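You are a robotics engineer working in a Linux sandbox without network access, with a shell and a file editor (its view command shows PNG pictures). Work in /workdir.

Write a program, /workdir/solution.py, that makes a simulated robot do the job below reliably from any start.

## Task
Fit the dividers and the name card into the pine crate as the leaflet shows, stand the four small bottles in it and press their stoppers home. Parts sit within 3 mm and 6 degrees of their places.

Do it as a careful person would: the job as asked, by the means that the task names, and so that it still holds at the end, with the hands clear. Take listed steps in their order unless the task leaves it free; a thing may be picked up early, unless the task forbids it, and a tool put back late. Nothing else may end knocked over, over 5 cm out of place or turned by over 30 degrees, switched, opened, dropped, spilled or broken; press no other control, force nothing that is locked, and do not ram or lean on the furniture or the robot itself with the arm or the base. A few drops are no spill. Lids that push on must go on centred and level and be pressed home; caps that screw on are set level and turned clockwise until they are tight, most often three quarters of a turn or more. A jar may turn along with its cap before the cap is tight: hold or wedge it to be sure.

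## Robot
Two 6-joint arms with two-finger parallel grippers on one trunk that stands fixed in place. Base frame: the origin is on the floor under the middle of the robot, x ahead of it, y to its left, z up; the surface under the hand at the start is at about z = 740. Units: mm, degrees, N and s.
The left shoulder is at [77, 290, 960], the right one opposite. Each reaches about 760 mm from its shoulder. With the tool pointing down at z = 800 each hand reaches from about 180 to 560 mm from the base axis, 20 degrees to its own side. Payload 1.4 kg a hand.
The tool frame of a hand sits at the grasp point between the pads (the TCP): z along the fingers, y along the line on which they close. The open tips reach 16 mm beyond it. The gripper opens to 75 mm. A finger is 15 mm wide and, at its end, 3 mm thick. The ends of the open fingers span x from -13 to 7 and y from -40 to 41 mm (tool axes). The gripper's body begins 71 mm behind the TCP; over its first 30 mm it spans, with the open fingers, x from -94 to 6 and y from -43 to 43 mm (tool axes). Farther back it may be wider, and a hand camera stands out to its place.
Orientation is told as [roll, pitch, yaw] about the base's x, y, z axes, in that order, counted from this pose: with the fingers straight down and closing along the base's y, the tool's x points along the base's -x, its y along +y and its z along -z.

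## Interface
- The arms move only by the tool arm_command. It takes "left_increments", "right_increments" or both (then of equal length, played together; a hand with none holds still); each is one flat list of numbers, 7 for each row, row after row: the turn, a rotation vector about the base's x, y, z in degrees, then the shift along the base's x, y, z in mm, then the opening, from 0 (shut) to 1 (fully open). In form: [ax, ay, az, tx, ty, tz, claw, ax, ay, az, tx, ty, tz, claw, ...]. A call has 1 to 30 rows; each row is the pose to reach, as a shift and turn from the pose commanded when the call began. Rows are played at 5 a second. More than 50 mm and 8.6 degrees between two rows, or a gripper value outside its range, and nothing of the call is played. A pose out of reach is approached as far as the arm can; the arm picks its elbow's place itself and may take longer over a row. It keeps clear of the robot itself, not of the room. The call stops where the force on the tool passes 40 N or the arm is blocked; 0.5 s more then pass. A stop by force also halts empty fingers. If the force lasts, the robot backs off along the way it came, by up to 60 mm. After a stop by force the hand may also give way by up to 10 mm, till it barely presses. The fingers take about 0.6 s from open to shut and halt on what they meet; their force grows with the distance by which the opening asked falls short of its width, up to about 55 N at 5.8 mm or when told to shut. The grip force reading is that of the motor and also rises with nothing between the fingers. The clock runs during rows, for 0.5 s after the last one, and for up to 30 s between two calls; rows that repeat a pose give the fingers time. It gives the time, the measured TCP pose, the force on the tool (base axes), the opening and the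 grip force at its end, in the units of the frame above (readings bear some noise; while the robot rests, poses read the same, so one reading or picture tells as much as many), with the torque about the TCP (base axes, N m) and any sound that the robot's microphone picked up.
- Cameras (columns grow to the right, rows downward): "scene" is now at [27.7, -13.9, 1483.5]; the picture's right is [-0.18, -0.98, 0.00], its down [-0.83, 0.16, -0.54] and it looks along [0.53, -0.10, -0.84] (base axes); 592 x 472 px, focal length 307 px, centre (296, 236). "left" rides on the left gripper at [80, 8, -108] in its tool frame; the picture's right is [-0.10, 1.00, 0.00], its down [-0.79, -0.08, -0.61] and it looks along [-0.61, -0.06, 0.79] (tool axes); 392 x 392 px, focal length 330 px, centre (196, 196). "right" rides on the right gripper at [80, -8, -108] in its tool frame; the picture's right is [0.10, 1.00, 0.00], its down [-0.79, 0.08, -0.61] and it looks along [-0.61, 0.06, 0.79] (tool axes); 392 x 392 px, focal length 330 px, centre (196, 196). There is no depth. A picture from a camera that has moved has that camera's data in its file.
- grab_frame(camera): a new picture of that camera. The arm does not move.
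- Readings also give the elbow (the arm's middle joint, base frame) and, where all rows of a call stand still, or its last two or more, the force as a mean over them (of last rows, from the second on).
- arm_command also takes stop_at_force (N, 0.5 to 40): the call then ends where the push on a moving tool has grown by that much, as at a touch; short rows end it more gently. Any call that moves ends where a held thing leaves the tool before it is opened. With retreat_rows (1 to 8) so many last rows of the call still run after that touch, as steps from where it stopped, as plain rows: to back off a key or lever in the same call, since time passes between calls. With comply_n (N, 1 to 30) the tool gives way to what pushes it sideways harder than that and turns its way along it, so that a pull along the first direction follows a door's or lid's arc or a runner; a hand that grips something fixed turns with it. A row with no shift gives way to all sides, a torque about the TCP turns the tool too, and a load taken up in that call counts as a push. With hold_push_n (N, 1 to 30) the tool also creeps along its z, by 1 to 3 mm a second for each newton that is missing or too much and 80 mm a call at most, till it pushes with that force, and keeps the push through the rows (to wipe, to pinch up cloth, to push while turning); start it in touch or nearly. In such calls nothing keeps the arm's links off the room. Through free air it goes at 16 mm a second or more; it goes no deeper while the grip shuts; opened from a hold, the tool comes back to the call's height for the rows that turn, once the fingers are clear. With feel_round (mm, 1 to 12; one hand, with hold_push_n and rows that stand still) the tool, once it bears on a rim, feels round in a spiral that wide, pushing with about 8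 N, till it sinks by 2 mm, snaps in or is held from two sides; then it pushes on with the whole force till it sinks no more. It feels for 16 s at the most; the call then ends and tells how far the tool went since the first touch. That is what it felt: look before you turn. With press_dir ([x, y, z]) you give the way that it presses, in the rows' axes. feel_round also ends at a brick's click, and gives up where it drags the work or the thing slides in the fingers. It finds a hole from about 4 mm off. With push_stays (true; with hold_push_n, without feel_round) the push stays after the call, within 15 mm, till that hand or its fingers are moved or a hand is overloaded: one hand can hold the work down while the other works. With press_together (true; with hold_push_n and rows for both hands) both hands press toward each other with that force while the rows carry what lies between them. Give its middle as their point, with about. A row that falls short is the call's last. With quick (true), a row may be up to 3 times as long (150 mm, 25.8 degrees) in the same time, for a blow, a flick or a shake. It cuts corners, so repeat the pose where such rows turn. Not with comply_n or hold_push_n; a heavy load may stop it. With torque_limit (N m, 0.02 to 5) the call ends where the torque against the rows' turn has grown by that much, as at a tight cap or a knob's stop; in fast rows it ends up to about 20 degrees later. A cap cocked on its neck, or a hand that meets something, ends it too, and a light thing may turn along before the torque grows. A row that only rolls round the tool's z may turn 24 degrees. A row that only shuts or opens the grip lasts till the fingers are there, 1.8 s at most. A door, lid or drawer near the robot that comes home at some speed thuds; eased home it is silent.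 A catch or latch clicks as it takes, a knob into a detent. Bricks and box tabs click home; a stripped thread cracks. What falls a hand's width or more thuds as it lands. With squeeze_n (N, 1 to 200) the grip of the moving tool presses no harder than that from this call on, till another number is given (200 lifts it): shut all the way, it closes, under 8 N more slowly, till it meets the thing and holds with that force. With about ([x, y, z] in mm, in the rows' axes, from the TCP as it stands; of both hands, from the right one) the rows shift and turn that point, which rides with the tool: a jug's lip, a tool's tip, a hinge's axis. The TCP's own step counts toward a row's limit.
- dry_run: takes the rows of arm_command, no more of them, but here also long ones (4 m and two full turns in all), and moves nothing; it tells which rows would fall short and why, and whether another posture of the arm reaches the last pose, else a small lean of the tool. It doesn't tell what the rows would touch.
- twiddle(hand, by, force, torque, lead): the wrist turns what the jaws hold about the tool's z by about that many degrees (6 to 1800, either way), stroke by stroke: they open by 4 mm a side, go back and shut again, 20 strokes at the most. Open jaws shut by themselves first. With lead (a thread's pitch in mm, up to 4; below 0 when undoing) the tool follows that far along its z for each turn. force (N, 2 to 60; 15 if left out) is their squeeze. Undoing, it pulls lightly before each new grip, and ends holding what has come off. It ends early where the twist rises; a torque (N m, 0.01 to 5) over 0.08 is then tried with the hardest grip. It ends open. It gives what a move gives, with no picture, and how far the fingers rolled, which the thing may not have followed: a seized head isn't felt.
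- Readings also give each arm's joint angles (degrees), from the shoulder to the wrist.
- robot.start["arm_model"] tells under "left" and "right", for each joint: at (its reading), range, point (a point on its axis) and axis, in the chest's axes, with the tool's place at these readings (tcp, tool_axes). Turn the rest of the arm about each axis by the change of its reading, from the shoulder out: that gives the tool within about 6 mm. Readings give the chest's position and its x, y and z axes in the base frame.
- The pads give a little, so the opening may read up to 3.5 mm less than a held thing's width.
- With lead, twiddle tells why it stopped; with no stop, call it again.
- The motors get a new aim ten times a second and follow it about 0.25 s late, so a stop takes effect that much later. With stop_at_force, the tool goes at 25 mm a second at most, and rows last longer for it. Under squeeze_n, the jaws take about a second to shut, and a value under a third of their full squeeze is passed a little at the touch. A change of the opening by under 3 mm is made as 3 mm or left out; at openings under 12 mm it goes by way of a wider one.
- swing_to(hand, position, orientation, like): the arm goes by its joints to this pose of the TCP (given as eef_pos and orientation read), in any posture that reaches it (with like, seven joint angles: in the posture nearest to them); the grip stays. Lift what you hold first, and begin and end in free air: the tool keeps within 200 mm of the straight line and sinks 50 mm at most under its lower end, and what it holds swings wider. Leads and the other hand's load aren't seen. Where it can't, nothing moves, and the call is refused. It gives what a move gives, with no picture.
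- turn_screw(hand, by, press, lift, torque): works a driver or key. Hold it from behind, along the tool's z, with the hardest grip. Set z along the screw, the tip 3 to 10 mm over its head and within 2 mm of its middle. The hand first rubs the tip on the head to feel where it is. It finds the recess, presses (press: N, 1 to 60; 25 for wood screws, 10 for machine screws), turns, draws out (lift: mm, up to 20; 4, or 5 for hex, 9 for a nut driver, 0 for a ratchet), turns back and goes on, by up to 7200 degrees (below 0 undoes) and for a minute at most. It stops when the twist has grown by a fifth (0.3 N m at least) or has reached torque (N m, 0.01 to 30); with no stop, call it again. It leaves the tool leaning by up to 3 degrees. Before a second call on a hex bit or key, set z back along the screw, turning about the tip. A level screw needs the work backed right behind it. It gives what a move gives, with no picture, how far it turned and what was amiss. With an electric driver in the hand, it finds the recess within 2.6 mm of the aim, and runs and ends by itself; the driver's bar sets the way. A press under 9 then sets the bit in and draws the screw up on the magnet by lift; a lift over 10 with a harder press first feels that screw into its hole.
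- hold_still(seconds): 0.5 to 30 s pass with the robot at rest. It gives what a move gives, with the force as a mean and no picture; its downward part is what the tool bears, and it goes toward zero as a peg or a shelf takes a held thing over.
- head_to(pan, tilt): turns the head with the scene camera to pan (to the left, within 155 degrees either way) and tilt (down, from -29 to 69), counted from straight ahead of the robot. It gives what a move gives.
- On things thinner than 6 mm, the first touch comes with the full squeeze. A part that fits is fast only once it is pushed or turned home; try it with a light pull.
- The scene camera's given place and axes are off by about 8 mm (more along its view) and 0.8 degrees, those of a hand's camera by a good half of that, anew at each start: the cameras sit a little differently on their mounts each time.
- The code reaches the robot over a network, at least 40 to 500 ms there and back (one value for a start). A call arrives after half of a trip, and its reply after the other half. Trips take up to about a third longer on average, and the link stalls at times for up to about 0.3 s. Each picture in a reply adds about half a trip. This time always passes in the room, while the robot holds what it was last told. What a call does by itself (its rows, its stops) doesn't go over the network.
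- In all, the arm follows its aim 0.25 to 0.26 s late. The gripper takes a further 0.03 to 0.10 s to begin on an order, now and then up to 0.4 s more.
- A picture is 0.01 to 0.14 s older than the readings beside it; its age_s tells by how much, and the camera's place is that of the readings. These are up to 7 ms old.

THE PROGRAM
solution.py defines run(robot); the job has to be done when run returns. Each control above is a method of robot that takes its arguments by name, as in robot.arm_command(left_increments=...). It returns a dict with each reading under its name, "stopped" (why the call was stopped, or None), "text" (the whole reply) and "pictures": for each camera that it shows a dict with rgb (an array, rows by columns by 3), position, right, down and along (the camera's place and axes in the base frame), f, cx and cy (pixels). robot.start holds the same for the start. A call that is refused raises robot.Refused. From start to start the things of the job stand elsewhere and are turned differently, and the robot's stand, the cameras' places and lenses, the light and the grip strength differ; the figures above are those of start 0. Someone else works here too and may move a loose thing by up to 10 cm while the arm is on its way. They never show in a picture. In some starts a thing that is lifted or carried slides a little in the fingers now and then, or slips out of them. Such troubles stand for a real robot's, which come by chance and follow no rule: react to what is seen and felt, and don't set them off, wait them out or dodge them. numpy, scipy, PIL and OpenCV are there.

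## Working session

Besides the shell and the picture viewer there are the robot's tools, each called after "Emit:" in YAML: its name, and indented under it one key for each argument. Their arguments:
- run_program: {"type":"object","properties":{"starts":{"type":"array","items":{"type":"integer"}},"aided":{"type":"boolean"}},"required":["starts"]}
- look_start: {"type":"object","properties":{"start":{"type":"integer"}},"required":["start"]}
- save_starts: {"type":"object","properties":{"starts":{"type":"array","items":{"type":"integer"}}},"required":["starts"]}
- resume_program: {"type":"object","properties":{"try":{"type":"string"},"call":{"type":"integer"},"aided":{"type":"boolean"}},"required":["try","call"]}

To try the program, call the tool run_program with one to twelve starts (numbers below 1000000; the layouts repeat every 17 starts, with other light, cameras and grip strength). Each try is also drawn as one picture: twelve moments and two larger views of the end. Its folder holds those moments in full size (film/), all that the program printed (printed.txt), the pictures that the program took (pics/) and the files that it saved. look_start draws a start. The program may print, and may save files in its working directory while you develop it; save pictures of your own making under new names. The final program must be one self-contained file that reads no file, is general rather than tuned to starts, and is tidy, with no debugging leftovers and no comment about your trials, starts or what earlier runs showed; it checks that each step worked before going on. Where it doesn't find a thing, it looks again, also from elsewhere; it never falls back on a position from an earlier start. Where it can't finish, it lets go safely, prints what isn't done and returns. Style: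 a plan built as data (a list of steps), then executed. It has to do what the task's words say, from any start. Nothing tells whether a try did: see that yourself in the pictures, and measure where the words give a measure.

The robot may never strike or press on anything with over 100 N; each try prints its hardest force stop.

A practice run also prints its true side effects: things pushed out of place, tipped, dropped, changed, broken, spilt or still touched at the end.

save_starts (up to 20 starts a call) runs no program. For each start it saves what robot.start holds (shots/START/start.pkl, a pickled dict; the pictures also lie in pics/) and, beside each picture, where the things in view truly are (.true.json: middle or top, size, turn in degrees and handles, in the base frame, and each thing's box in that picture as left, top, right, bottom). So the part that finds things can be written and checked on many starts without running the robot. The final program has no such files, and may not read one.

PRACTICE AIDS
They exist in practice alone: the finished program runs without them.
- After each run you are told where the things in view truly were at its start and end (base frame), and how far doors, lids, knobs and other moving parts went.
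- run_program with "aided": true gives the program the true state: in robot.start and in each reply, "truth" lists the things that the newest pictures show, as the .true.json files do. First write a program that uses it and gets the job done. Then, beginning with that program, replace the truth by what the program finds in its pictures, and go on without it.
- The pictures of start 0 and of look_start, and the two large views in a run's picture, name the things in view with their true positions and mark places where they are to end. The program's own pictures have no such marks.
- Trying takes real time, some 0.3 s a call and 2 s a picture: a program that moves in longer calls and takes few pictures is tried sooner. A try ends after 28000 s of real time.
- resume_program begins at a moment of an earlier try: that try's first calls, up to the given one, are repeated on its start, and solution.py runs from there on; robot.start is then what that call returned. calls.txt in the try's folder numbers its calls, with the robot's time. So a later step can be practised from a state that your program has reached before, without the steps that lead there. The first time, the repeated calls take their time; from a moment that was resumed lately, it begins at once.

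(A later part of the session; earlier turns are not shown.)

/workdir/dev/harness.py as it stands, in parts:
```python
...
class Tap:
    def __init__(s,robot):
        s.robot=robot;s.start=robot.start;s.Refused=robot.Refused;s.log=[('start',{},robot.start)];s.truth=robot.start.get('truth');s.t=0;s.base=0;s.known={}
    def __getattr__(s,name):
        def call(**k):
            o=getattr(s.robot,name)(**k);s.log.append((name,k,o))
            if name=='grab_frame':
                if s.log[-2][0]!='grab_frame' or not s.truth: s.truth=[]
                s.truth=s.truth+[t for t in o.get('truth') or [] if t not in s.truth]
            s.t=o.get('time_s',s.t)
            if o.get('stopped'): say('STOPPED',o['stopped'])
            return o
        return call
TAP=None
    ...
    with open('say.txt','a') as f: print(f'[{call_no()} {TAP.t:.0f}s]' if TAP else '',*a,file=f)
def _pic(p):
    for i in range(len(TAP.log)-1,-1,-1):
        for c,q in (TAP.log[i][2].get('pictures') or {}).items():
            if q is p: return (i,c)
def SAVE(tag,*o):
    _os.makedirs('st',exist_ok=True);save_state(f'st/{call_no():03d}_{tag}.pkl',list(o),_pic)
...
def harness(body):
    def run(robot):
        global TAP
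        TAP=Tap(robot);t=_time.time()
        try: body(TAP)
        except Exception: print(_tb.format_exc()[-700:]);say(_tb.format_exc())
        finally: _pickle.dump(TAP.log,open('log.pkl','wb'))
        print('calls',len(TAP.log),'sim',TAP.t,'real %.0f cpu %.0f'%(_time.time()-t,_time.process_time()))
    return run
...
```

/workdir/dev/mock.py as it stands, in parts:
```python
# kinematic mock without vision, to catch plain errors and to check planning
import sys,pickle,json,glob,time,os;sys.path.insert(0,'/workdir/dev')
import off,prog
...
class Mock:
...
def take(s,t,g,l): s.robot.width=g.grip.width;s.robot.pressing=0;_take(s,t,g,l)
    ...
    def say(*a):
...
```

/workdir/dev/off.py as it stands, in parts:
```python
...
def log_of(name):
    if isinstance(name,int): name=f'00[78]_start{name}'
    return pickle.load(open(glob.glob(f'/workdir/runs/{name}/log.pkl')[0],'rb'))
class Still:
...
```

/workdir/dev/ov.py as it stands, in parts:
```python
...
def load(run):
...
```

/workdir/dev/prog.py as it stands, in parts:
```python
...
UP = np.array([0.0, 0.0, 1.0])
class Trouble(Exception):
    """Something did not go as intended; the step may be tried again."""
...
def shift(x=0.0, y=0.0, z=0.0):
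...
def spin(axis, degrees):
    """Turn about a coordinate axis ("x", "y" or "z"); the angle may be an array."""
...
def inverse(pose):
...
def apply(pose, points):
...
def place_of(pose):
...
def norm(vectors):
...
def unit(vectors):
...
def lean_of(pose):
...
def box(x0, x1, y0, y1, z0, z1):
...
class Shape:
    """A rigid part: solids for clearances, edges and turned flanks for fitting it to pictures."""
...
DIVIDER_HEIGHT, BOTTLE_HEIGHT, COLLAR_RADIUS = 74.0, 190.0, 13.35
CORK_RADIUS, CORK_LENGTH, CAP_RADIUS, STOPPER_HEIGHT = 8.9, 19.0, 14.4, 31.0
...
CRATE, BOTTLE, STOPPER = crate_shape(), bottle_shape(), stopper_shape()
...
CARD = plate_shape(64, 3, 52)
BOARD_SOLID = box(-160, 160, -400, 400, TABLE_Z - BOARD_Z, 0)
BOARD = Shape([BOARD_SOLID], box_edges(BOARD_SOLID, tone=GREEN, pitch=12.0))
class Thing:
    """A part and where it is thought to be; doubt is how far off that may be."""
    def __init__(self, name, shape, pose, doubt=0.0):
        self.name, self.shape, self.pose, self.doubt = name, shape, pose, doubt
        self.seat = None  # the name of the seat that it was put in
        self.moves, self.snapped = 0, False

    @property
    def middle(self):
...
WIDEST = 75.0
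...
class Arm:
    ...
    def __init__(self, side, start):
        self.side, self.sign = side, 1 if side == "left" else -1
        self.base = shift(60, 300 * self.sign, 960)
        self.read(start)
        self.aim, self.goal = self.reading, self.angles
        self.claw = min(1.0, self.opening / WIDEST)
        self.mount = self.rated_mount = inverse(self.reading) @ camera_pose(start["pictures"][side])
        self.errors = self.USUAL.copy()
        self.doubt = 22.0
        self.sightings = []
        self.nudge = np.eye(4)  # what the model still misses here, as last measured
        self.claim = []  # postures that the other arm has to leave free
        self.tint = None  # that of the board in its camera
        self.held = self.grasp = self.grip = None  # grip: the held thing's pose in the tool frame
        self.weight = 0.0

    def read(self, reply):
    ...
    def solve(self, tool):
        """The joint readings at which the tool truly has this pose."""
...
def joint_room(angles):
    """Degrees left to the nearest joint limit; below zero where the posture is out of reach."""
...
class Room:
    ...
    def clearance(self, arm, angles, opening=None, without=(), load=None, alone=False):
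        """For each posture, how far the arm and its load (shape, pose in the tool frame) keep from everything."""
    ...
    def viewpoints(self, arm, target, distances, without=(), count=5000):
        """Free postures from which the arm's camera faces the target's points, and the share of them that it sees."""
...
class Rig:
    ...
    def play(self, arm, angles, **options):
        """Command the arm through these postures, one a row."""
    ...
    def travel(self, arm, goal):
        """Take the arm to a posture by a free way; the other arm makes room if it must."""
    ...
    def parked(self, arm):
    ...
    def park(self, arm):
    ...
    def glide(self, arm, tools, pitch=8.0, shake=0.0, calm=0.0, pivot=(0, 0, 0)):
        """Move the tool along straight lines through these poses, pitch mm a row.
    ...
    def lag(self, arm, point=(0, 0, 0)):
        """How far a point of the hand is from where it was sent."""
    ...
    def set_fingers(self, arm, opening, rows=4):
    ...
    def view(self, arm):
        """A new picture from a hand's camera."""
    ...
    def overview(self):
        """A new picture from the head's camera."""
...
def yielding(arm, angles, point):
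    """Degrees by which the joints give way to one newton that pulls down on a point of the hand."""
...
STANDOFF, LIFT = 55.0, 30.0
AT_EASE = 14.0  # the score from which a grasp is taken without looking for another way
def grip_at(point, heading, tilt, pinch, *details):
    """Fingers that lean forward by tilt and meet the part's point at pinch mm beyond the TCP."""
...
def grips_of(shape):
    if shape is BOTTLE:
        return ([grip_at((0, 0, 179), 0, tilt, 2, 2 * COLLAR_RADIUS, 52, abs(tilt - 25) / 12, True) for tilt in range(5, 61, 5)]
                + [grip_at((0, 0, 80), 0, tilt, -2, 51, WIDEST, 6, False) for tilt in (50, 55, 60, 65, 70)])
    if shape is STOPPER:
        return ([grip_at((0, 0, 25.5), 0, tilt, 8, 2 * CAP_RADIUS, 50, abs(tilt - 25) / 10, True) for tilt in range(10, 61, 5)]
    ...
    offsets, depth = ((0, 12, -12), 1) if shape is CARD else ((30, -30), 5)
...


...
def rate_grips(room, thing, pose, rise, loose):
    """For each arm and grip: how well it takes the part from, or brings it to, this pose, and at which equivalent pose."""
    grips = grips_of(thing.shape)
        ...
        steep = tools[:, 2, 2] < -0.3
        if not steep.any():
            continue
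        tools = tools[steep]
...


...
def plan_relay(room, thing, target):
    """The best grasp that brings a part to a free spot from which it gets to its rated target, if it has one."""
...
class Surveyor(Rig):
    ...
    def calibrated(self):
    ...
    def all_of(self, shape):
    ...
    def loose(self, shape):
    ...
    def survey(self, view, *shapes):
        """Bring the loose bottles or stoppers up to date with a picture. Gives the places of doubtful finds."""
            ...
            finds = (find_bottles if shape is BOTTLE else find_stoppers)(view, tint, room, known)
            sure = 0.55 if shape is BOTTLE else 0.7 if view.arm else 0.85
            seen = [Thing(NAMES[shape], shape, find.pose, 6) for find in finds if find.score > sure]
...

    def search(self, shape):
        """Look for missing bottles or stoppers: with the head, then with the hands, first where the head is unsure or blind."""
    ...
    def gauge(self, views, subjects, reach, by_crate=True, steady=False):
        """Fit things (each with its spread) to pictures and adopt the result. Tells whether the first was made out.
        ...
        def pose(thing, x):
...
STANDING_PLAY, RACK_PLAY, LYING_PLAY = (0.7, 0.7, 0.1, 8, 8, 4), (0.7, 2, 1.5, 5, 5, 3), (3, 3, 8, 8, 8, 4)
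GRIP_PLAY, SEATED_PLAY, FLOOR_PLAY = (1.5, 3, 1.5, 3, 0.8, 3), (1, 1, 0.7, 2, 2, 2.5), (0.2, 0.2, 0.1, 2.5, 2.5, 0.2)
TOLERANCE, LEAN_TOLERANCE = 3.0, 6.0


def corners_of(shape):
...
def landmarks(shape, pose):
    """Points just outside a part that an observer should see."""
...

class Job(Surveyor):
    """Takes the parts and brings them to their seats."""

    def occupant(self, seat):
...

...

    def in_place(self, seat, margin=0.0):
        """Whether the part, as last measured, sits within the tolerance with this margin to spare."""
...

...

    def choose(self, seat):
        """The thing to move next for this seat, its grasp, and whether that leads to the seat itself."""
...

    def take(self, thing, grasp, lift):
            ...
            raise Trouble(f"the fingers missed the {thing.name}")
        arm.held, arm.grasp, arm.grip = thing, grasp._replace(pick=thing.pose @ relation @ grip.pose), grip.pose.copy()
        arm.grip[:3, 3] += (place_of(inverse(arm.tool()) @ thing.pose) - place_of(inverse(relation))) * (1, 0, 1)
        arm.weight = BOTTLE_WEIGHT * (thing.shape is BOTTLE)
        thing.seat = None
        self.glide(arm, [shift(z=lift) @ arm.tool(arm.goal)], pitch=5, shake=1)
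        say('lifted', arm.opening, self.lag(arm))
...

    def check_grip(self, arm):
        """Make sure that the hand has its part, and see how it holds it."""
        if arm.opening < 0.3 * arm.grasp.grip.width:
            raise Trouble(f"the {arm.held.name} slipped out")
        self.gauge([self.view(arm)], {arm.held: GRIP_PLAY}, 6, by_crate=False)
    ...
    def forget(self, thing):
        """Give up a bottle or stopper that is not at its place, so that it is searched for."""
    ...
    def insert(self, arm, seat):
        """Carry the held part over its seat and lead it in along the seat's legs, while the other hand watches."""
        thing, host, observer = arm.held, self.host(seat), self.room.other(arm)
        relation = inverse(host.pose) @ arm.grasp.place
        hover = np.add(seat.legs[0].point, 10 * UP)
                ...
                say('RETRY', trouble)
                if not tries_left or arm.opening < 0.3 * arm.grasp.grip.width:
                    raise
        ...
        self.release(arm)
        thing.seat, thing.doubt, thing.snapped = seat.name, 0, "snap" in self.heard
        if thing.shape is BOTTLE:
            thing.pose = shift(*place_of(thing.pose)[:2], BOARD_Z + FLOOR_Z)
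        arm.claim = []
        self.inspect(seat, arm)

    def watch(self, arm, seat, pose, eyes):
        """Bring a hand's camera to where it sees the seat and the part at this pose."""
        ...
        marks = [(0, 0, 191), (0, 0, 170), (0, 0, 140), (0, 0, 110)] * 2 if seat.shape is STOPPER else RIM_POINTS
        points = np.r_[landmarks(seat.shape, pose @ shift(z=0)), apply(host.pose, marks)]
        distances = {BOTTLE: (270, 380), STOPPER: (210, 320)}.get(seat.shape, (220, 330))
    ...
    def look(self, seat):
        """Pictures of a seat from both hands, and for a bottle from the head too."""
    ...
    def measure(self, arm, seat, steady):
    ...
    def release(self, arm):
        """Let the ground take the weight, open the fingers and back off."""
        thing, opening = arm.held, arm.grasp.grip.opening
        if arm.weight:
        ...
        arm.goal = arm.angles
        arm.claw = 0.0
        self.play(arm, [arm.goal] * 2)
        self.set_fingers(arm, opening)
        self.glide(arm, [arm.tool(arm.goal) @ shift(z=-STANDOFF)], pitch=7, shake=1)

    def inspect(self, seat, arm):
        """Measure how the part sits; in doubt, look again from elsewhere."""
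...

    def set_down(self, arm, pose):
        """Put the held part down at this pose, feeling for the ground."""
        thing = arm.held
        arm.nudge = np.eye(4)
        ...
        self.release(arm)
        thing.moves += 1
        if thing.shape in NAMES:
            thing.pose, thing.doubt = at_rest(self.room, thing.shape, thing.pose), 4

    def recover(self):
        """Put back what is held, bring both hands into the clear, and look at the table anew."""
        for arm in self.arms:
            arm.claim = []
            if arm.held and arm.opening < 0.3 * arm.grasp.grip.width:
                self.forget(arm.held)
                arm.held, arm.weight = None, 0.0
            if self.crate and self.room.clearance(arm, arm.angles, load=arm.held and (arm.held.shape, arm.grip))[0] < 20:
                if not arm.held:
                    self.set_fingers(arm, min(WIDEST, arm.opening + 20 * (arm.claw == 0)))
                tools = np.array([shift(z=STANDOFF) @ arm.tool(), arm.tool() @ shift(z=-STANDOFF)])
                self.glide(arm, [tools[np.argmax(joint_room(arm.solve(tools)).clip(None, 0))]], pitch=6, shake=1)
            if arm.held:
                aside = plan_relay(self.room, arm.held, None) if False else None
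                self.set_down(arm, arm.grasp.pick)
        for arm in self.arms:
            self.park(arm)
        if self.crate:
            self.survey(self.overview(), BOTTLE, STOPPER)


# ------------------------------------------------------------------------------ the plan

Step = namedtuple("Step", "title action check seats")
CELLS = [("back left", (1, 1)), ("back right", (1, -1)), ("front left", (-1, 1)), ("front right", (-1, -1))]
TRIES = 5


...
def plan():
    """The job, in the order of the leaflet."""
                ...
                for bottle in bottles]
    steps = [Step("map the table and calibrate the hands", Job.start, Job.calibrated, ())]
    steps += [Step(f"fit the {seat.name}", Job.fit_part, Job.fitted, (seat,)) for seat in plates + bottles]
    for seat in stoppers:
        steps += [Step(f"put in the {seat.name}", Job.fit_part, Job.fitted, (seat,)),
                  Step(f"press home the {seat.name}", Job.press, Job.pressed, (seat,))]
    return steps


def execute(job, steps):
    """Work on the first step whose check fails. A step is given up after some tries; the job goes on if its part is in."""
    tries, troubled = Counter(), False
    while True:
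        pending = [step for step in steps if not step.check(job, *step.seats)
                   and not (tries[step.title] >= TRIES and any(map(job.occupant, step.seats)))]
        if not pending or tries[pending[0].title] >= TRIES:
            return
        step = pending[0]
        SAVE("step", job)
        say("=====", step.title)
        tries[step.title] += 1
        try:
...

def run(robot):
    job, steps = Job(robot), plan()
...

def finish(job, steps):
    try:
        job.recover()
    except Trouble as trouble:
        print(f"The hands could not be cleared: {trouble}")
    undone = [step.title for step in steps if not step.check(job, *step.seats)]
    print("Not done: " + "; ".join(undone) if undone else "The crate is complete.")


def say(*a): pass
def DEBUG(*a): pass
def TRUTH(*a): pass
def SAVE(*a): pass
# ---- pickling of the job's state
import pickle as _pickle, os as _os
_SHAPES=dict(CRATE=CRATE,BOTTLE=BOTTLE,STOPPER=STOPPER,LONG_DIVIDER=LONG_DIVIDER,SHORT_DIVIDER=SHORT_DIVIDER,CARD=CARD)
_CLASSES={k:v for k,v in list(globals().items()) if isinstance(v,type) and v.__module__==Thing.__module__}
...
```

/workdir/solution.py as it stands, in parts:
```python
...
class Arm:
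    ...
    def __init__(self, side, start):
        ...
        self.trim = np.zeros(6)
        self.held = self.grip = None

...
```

```bash
cd /workdir && cat > dev/ed.py <<'EOF'
def sub(f,a,b):
    p=f'/workdir/src/{f}.py';s=open(p).read();assert s.count(a)==1,(f,s.count(a),a);open(p,'w').write(s.replace(a,b))
def span(f,a,b,new):
    p=f'/workdir/src/{f}.py';s=open(p).read();assert s.count(a)==1,(f,s.count(a),a);i=s.index(a);j=s.index(b,i+1) if b else len(s);open(p,'w').write(s[:i]+new+s[j:])
EOF
python3 - <<'EOF'
import sys;sys.path.insert(0,'/workdir/dev')
from ed import *
sub('b_shapes','''        self.seat = None  # the name of the seat that it was put in
        self.moves, self.snapped = 0, False
''','''        self.seat = self.grasp = None  # the name of the seat that it was put in, and how it was last gripped
        self.moves, self.snapped = 0, False
''')
sub('c_arm','self.held = self.grasp = self.grip = None','self.held = self.grip = None')
sub('g_grasps','grip_at((0, 0, 80), 0, tilt, -2, 51, WIDEST, 6, False) for tilt in (50, 55, 60, 65, 70)]','grip_at((0, 0, 80), 0, tilt, 4, 51, WIDEST, 6, False) for tilt in range(50, 76, 5)]')
sub('g_grasps','''        if not steep.any():
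''','''        if not steep.any() or thing.shape is BOTTLE and grip.seats and lean_of(pose) > 45:
''')
sub('h_survey','sure = 0.55 if shape is BOTTLE','sure = 0 if shape is BOTTLE')
span('i_job','    def in_place(','    def choose(','''    def stoppered(self, bottle):
        return any(stopper.seat and norm((stopper.middle - bottle.middle)[:2]) < 20 for stopper in self.all_of(STOPPER))

    def fitted(self, seat):
        """Whether the seat's part was seen to sit right. An open bottle, being easy to set anew, is held to a finer measure."""
        thing = self.occupant(seat)
        if not thing or thing.doubt:
            return False
        place = self.place(seat)
        off = norm(thing.middle - apply(place, [(0, 0, seat.shape.height / 2)])[0])
        if seat.shape is STOPPER:
            return thing.snapped or off < 2 * TOLERANCE
        margin = 0.8 if seat.shape is BOTTLE and thing.moves < 4 and not self.stoppered(thing) else 0
        return off < TOLERANCE - margin and lean_of(inverse(place) @ thing.pose) < LEAN_TOLERANCE

    def pressed(self, seat):
        return bool(self.occupant(seat)) and self.occupant(seat).snapped

    def cleared(self):
        return all(self.parked(arm) and not arm.held for arm in self.arms)

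    def fit_part(self, seat):
        """Bring a part to the seat, by way of a free spot if need be. One that seems to sit badly gets a second look first."""
        thing = self.occupant(seat)
        if thing:
            self.inspect(seat, self.arms)
            if thing.doubt:
                self.forget(thing)
                raise Trouble(f"the {thing.name} is not in its seat")
            if self.fitted(seat) or self.stoppered(thing) and seat.shape is BOTTLE:
                return
        for _ in range(6):
            thing, grasp, direct = self.choose(seat)
            self.take(thing, grasp, seat.legs[0].point[2] + 8 if thing.seat else LIFT)
            if direct:
                self.insert(grasp.arm, seat)
                return self.inspect(seat, [grasp.arm] if seat.shape is BOTTLE else [])
            self.set_down(grasp.arm, grasp.place)
        raise Trouble("no part came within reach")

''')
sub('i_job','''        arm.held, arm.grasp, arm.grip = thing, grasp._replace(pick=thing.pose @ relation @ grip.pose), grip.pose.copy()
''','''        thing.grasp, thing.seat, thing.moves = grasp._replace(pick=thing.pose @ relation @ grip.pose), None, thing.moves + 1
        arm.held, arm.grip = thing, grip.pose.copy()
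''')
sub('i_job','''        thing.seat = None
        self.glide(arm, [shift(z=lift)''','''        self.glide(arm, [shift(z=lift)''')
sub('i_job','''        if arm.opening < 0.3 * arm.grasp.grip.width:
            raise Trouble(f"the {arm.held.name} slipped out")''','''        if emptied(arm):
            raise Trouble(f"the {arm.held.name} slipped out")''')
sub('i_job','''class Job(Surveyor):''','''def emptied(arm):
    """Whether the fingers have lost what they held."""
    return arm.opening < 0.3 * arm.held.grasp.grip.width


class Job(Surveyor):''')
sub('i_job','relation = inverse(host.pose) @ arm.grasp.place','relation = inverse(host.pose) @ thing.grasp.place')
sub('i_job','if not tries_left or arm.opening < 0.3 * arm.grasp.grip.width:','if not tries_left or emptied(arm):')
sub('i_job','thing.seat, thing.doubt, thing.snapped = seat.name, 0, "snap" in self.heard','thing.seat, thing.doubt, thing.snapped = seat.name, 1, "snap" in self.heard')
sub('i_job','''        arm.claim = []
        self.inspect(seat, arm)
''','''        arm.claim = []
''')
sub('i_job','landmarks(seat.shape, pose @ shift(z=0))','landmarks(seat.shape, pose)')
sub('i_job','thing, opening = arm.held, arm.grasp.grip.opening','thing = arm.held')
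sub('i_job','''        arm.claw = 0.0
        self.play(arm, [arm.goal] * 2)
        self.set_fingers(arm, opening)''','''        self.play(arm, [arm.goal] * 2)
        self.set_fingers(arm, thing.grasp.grip.opening)''')
span('i_job','    def inspect(','    def set_down(','''    def inspect(self, seat, movers):
        """Measure how the part sits, after these hands have gone to new viewpoints."""
        thing, host = self.occupant(seat), self.host(seat)
        others = [host] if seat.shape is STOPPER else [b for b in self.all_of(BOTTLE) if b.seat and seat.shape is BOTTLE]
        for mover in movers:
            self.watch(mover, seat, thing.pose, [place_of(arm.tool() @ arm.mount) for arm in self.arms])
        if self.gauge(self.look(seat), {part: FLOOR_PLAY if part.shape is BOTTLE else SEATED_PLAY for part in [thing, *others]}, 7):
            thing.doubt = 0
        TRUTH(self, thing, *[o for o in others if o is not thing])

    def press(self, seat):
        """Push a stopper down with the shut finger tips until it snaps home."""
        thing = self.occupant(seat)
        arm, tool = thing.grasp.arm, thing.grasp.place @ inverse(thing.grasp.grip.pose)
        if norm(place_of(arm.tool()) - thing.middle) > STANDOFF + 45:
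            self.travel(arm, arm.solve(tool @ shift(z=-STANDOFF)))
            self.gauge([self.view(arm)], {thing: STANDING_PLAY}, 8, by_crate=False)
        tip = (5 if tool[2, 0] < 0 else -5, 0, 16)
        tool = shift(*(apply(thing.pose, [(0, 0, STOPPER_HEIGHT)]) - apply(tool, [tip]))[0]) @ tool
        self.set_fingers(arm, 0)
        self.glide(arm, [shift(z=10) @ tool, shift(z=4) @ tool], shake=1, calm=1, pivot=tip)
        self.glide(arm, [shift(z=-1) @ tool], pitch=2, shake=1)
        self.heard, force, give = "", 0.0, yielding(arm, arm.goal, tip)
        for limit in PRESSING:
            self.play(arm, arm.goal + np.outer([*np.linspace(force, limit, 6), limit], give))
            say('press', limit, 'lag', self.lag(arm, tip), repr(self.heard))
            force, thing.snapped = limit, "snap" in self.heard
            if thing.snapped:
                break
        self.play(arm, arm.goal + np.outer([*np.linspace(force, 0, 6), 0], give))
        self.back_off(arm)

    def back_off(self, arm):
        """Take the hand away from what is under it: upward, or else backward."""
        tool = arm.tool(arm.goal)
        for way in (UP, unit(UP - tool[:3, 2]), -tool[:3, 2]):
            if joint_room(arm.solve(shift(*45 * way) @ tool)) > 0:
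                return self.glide(arm, [shift(*45 * way) @ tool], pitch=6)

''')
sub('i_job','''        thing.moves += 1
''','')
span('i_job','    def recover(',None,'''    def recover(self):
        """Put back what is held, bring both hands into the clear, and look at the table anew."""
        for arm in self.arms:
            arm.claim = []
            if arm.held and emptied(arm):
                self.forget(arm.held)
                arm.held, arm.weight = None, 0.0
            if arm.held:
                self.back_off(arm)
                self.set_down(arm, arm.held.grasp.pick)
            elif self.crate and self.room.clearance(arm, arm.angles, alone=True)[0] < 20:
                if not arm.claw and arm.opening > 1:
                    self.set_fingers(arm, min(WIDEST, arm.opening + 20))
                self.back_off(arm)
        for arm in self.arms:
            self.park(arm)
        if self.crate:
            self.survey(self.overview(), BOTTLE, STOPPER)

    def clear(self):
        """Park both hands and measure the bottles once more."""
        for arm in self.arms:
            self.park(arm)
        self.gauge([self.overview()], {bottle: FLOOR_PLAY for bottle in self.all_of(BOTTLE)}, 4)
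        TRUTH(self, *self.all_of(BOTTLE))
''')
sub('i_job','TOLERANCE, LEAN_TOLERANCE = 3.0, 6.0\n','TOLERANCE, LEAN_TOLERANCE = 3.0, 6.0\nPRESSING = (12, 20, 27, 33)  # rising forces on a stopper\n')
sub('j_plan','''    return steps
''','''    return steps + [Step("clear the hands", Job.clear, Job.cleared, ())]
''')
span('j_plan','def run(robot)',None,'''def finish(job, steps):
    """Leave the hands empty and clear, and tell what is not done."""
    try:
        if not job.cleared():
            job.recover()
    except Trouble as trouble:
        print(f"The hands could not be cleared: {trouble}")
    undone = [step.title for step in steps if not step.check(job, *step.seats)]
    print("Not done: " + "; ".join(undone) if undone else "The crate is complete.")


def run(robot):
    job, steps = Job(robot), plan()
    execute(job, steps)
    finish(job, steps)
''')
EOF
python3 build.py && cd dev && export OMP_NUM_THREADS=1 OPENBLAS_NUM_THREADS=1 && (python3 mock.py 0 2 4 6 8 10 12 14 16 & python3 mock.py 9 1 3 5 7 11 13 15; wait) 2>&1 | grep -v 'is complete' | cut -c1-420
```

```text
1861 lines
0 lo l10:37 10 | bo r25:40>[ 495. -200.] | sh l20:32 9 | na l0:27 9 | bo l35:39 9 9 | bo r40:40 9 9 | bo r40:38 8 7 | bo r30:39 8 8 | st l30:32 9 | st r35:31 10 | st r30:31 10 | st r25:33 10 || 473 calls 730 22
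Trouble in 'put in the stopper of the front right bottle': found no part that could be brought there
Trouble in 'put in the stopper of the front right bottle': found no part that could be brought there
Trouble in 'put in the stopper of the front right bottle': found no part that could be brought there
Trouble in 'put in the stopper of the front right bottle': found no part that could be brought there
Trouble in 'put in the stopper of the front right bottle': found no part that could be brought there
Not done: put in the stopper of the front right bottle; press home the stopper of the front right bottle
9 lo l0:39 10 | sh l10:33 9 | na l0:27 9 | bo l40:38 9 9 | bo r30:41 9 9 | bo r30:37 9 7 | bo r65^90:17>[ 520. -305.] | bo r25:39 7 8 | st l25:33 9 | st r25:33 10 | st r25:32 10 | ('TROUBLE', Trouble('found no part that could be brought there')) | ('TROUBLE', Trouble('found no part that could be brought there')) | ('TROUBLE', Trouble('found no part that could be brought there')) | ('TROUBLE', Trouble('found no part t
2 lo l10:36 10 | sh l10^6:24 9 | na l0:27 9 | bo l40:40 10 8 | bo r60:36 9 9 | bo r60:37 8 7 | bo r50^90:26>[485. -55.] | bo l30:38 8 8 | st l35:31 10 | st l50:24 10 | st r25:33>[425. -25.] | st l25:33 10 | st r45:30 10 || 491 calls 787 35
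1 lo l30:33 10 | bo r25:41>[ 425. -215.] | sh l30^6:22 9 | na l20:25 9 | bo r55:38 9 7 | bo r45:39 8 9 | bo r45:38 8 8 | bo r35:39 8 8 | st l40:30 10 | st l40:31 10 | st r40:27 10 | st r30:32 10 || 471 calls 730 27
4 lo l0:39 10 | sh l10:33 9 | na l10:24 9 | bo l25:41 9 8 | bo r55:38 9 9 | bo l50:39 8 8 | bo r40:38 8 8 | st l25:33 10 | st l35:31 9 | st r45:30 10 | st r60^77:22>[508. -17.]95 | st l40^77:24 10 || 473 calls 739 35
3 lo l0:39 10 | sh l10:34 9 | na l0:27 9 | bo l30:41 9 8 | bo l25:40 9 8 | bo l55:38 9 8 | bo r35:35 8 8 | st l25:29 10 | st l25:33 10 | st l25:32 10 | st r30:29 10 || 453 calls 710 33
6 lo l0:39 10 | sh l10^3:25 9 | na l10:25 9 | bo l25:42 9 8 | bo l35:38 9 7 | bo l55:38 9 9 | bo r50^90:26>[ 600. -110.] | bo r50:36 8 8 | st l25:33 10 | st l25:33 10 | st l25:33 10 | st r135^180:21>[362. -13.]95 | st l55^77:24 10 || 492 calls 792 37
5 lo l0:39 10 | sh l20:32 9 | na l0:27 9 | bo l25:41 9 9 | bo l30:40 9 8 | bo r35:36 8 7 | bo r25:38 8 8 | st l25:33 10 | st l25:33 10 | st l25:33 10 | st r25:33 10 || 450 calls 703 44
8 lo l10:36 10 | bo l30:41>[470. -55.] | sh l10^6:24 9 | na l0:27 9 | bo l30:41 10 9 | bo r60:38 9 8 | bo l40:39 9 8 | bo r50:38 8 8 | st l25:33 10 | st l30:32 10 | st r25:33>[425. -25.] | st l25:33 10 | st r45:30 9 || 491 calls 783 29
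7 lo l0:37 10 | sh l20:32 9 | na l0:27 9 | bo l25:39 9 9 | bo r45:39 9 9 | bo l50:38 9 9 | bo r35:39 8 8 | st l25:33 10 | st l25:33 10 | st r40:31 10 | st r45:19>[ 570. -240.] | st r30:32 10 || 468 calls 719 22
10 lo l0:39 10 | sh l10:33 9 | na l0:27 9 | bo l45:38 9 9 | bo r35:40 9 9 | bo l50:39 9 9 | bo r55^90:26>[ 385. -105.] | bo l25:39 9 8 | st l25:32 10 | st r30:32 10 | st r35:32 10 | st r25:33 10 || 476 calls 754 28
11 lo l0:39 10 | sh l0:34 9 | na l0:27 8 | bo l25:41 9 8 | bo l25:40 9 8 | bo l20:41 9 8 | bo l50:36 9 8 | st l30:32 9 | st l25:33 10 | st l35:29 10 | st r40:30 10 || 451 calls 719 27
12 lo l0:39 10 | sh l30:30 9 | na l0:27 9 | bo l30:41 9 8 | bo l35:39 9 7 | bo l40:40 9 8 | bo r40:38 8 8 | st l25:32 10 | st l25:33 10 | st r45:30 10 | st r35:31 10 || 450 calls 695 28
13 lo l10:37 10 | bo r15:40>[ 435. -155.] | sh l20:32 9 | na l0:27 9 | bo l40:40 10 9 | bo r40:40 9 9 | bo r40:38 8 7 | bo r30:39 8 8 | st l25:33 9 | st l30:32 10 | st r30:32 10 | st r25:33 10 || 473 calls 730 25
14 lo l40:31 10 | sh l30^6:21 9 | na l20:26 9 | bo r50:39 9 7 | bo r40:39 9 9 | bo r40:40 8 7 | bo r30:39 8 8 | st l40:31 9 | st r35:32 9 | st r35:31 10 | st r25:33 10 || 446 calls 675 18
15 lo l20:35 9 | sh l10^6:24 9 | na l0:27 8 | bo l30:41 9 9 | bo l50:36 9 7 | bo l50:38 9 8 | bo r50:38 8 8 | st l25:33 10 | st l30:32 10 | st l30:32 10 | st r45:30 10 || 448 calls 687 19
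16 lo l0:39 10 | sh l10:33 9 | na l0:27 9 | bo l25:40 10 9 | bo r35:40 9 9 | bo l55:38 9 8 | bo r65^90:25>[ 520. -270.] | bo r25:38 8 8 | st l25:33 10 | st l25:33 10 | st r35:31 10 | st r45:21>[ 520. -240.] | st r25:33 10 || 490 calls 777 31
```

```bash
cd /workdir && python3 - <<'EOF'
import sys;sys.path.insert(0,'/workdir/dev')
from ed import *
sub('b_shapes','''BOARD_SOLID =''','''FOUR_BOTTLES = Shape([box(-56, 56, -60, 60, 0, 115), box(-44, 44, -48, 48, 0, BOTTLE_HEIGHT + 12)])
BOARD_SOLID =''')
sub('i_job','''    def fit_part(self, seat):''','''    def cramped(self):
        """The loose stoppers that would be hard to get at beside a crate full of bottles."""
        near = [stopper for stopper in self.loose(STOPPER) if norm(stopper.middle - place_of(self.crate.pose)) < 150]
        self.room.things.append(Thing("bottles", FOUR_BOTTLES, self.crate.pose))
        cramped = [stopper for stopper in near if rate_grips(self.room, stopper, stopper.pose, LIFT, True)[0].max() < AT_EASE + 6]
        self.room.things.pop()
        return cramped

    def stoppers_at_hand(self):
        too_late = any(bottle.seat for bottle in self.all_of(BOTTLE))
        return too_late or len(self.all_of(STOPPER)) == 4 and not self.cramped()

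    def free_stoppers(self):
        """Find the stoppers, and move those aside that stand too near the crate."""
        if len(self.all_of(STOPPER)) < 4:
            self.search(STOPPER)
        for stopper in self.cramped():
            grasp = plan_relay(self.room, stopper, None)
            say('plan', 'stopper', stopper.middle.round(), 0, grasp.arm.side, 'tilt', round(lean_of(grasp.grip.pose @ spin('x', 180))), 0, 'lean', 0, 'score', round(grasp.score), (place_of(grasp.place).round(), 0))
            if np.isfinite(grasp.score):
                self.take(stopper, grasp, LIFT)
                self.set_down(grasp.arm, grasp.place)

    def fit_part(self, seat):''')
sub('j_plan','''Step = namedtuple("Step", "title action check seats")''','''Step = namedtuple("Step", "title action check seats tries", defaults=((), 5))''')
sub('j_plan','TRIES = 5\n','')
sub('j_plan','''Job.calibrated, ())]
    steps += [Step(f"fit the {seat.name}", Job.fit_part, Job.fitted, (seat,)) for seat in plates + bottles]
''','''Job.calibrated)]
    steps += [Step(f"fit the {seat.name}", Job.fit_part, Job.fitted, (seat,)) for seat in plates]
    steps += [Step("have all stoppers within reach", Job.free_stoppers, Job.stoppers_at_hand, tries=2)]
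    steps += [Step(f"stand the {seat.name} in the crate", Job.fit_part, Job.fitted, (seat,), 7) for seat in bottles]
''')
sub('j_plan','Job.cleared, ())]','Job.cleared)]')
span('j_plan','def execute(','        SAVE("step"','''def execute(job, steps):
    """Work on the first step whose check fails. One that has used up its tries ends the job, unless its part is in."""
    tries, troubled = Counter(), False

    def passed(step):
        return step.check(job, *step.seats) or (tries[step.title] >= step.tries and job.calibrated() and all(map(job.occupant, step.seats)))

    while True:
        step = next(itertools.filterfalse(passed, steps), None)
        if step is None or tries[step.title] >= step.tries:
            return
''')
sub('j_plan','''    undone = [step.title for step in steps if not step.check(job, *step.seats)]
''','''    undone = [step.title for step in steps if not (job.calibrated() and step.check(job, *step.seats))]
''')
EOF
python3 build.py && cd dev && export OMP_NUM_THREADS=1 OPENBLAS_NUM_THREADS=1 && (python3 mock.py 3 11 12 & python3 mock.py 9 10 15; wait) 2>&1 | grep -v 'is complete' | cut -c1-420; cd ..; python3 build.py x_try
```

```text
1887 lines
9 lo l0:39 10 | sh l10:33 9 | na l0:27 9 | st r20:30>[ 415. -170.] | bo l40:38 10 9 | bo r30:41 9 9 | bo r30:37 9 8 | bo r65^90:17>[ 520. -305.] | bo r25:39 8 8 | st l25:33 10 | st r25:33 10 | st r25:33 10 | st r25:32 10 || 492 calls 786 33
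3 lo l0:39 10 | sh l10:34 9 | na l0:27 9 | bo l30:41 9 8 | bo l25:40 9 8 | bo l55:38 9 8 | bo r35:35 8 8 | st l25:29 10 | st l25:33 10 | st l25:32 10 | st r30:29 10 || 453 calls 710 35
10 lo l0:39 10 | sh l10:33 9 | na l0:27 9 | bo l45:38 9 9 | bo r35:40 9 9 | bo l50:39 9 9 | bo r55^90:26>[ 385. -105.] | bo l25:39 9 8 | st l25:32 10 | st r30:32 10 | st r35:32 10 | st r25:33 10 || 476 calls 754 26
11 lo l0:39 10 | sh l0:34 9 | na l0:27 8 | bo l25:41 9 8 | bo l25:40 9 8 | bo l20:41 9 8 | bo l50:36 9 8 | st l30:32 9 | st l25:33 10 | st l35:29 10 | st r40:30 10 || 451 calls 719 25
15 lo l20:35 9 | sh l10^6:24 9 | na l0:27 8 | bo l30:41 9 9 | bo l50:36 9 7 | bo l50:38 9 8 | bo r50:38 8 8 | st l25:33 10 | st l30:32 10 | st l30:32 10 | st r45:30 10 || 448 calls 687 19
12 lo l0:39 10 | sh l30:30 9 | na l0:27 9 | bo l30:41 9 8 | bo l35:39 9 7 | bo l40:40 9 8 | bo r40:38 8 8 | st l25:32 10 | st l25:33 10 | st r45:30 10 | st r35:31 10 || 450 calls 695 26
1887 lines
```

```bash
cd /workdir && df -h . | tail -1; du -sh runs; du -sh runs/009_start37/*; ls runs/009_start37/pics | head -8; ls runs/009_start37/pics | wc -l; head -12 runs/009_start37/calls.txt; free -m; cd dev; python3 - <<'EOF'
from off import *
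log=log_of('009_start37')
I=[i for i,(n,k,o) in enumerate(log) if o.get('pictures')]
print(I[:10],len(I),[ (n,list(o['pictures'])) for n,k,o in log[:8] if o.get('pictures')])
EOF
```

```text
/dev/vda        252G  3.3G   78G   5% /
1.1G	runs
16K	runs/009_start37/calls.txt
16M	runs/009_start37/dbg
2.3M	runs/009_start37/film
1.2M	runs/009_start37/film.png
105M	runs/009_start37/log.pkl
44M	runs/009_start37/pics
4.0K	runs/009_start37/printed.txt
64K	runs/009_start37/say.txt
88K	runs/009_start37/solution.py
2.6M	runs/009_start37/st
000_left.json
000_left.png
000_right.json
000_right.png
000_scene.json
000_scene.png
003_left.json
003_left.png
460
1 5.3 s arm_command
2 5.7 s grab_frame
3 10.0 s arm_command
4 10.4 s grab_frame
5 12.1 s head_to
6 12.5 s grab_frame
7 13.3 s grab_frame
8 22.8 s arm_command
9 23.1 s grab_frame
10 27.7 s arm_command
11 28.1 s grab_frame
12 33.4 s arm_command
               total        used        free      shared  buff/cache   available
Mem:            3984         342        3375          13         490        3642
Swap:              0           0           0
[0, 2, 4, 6, 7, 9, 11, 13, 15, 18] 228 [('start', ['scene', 'right', 'left']), ('grab_frame', ['left']), ('grab_frame', ['right']), ('grab_frame', ['scene']), ('grab_frame', ['scene'])]
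```

```bash
cd /workdir && python3 - <<'EOF'
p='/workdir/dev/harness.py';s=open(p).read()
s=s.replace("s.log=[('start',{},robot.start)];","s.log=[];s.file=open('log.pkl','wb');s.note('start',{},robot.start);")
s=s.replace("    def __getattr__(s,name):","""    def note(s,name,k,o):
        for c,q in (o.get('pictures') or {}).items(): q['ref']=(len(s.log),c)
        _pickle.dump((name,k,o),s.file);s.file.flush();s.log.append((name,))
    def __getattr__(s,name):""")
s=s.replace("s.log.append((name,k,o))","s.note(name,k,o)")
a=s.index("def _pic(p):");b=s.index("def SAVE")
s=s[:a]+"def _pic(p): return p['ref']\n"+s[b:]
s=s.replace("        finally: _pickle.dump(TAP.log,open('log.pkl','wb'))\n","")
s=s.replace("if o.get('stopped'): say('STOPPED',o['stopped'])","if o.get('stopped'): say('STOPPED',o['stopped'])\n            if o.get('heard'): say('HEARD',o['heard'])")
open(p,'w').write(s)
p='/workdir/dev/off.py';s=open(p).read()
s=s.replace("    return pickle.load(open(glob.glob(f'/workdir/runs/{name}/log.pkl')[0],'rb'))","""    f=open(glob.glob(f'/workdir/runs/{name}/log.pkl')[0],'rb');log=[pickle.load(f)]
    if isinstance(log[0],list): return log[0]
    while True:
        try: log.append(pickle.load(f))
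        except Exception: return log""")
open(p,'w').write(s)
EOF
python3 build.py x_try && python3 -c "import ast;ast.parse(open('/workdir/solution.py').read())" && grep -n "OMP\|setNumThreads" solution.py
```

```text
1887 lines
```

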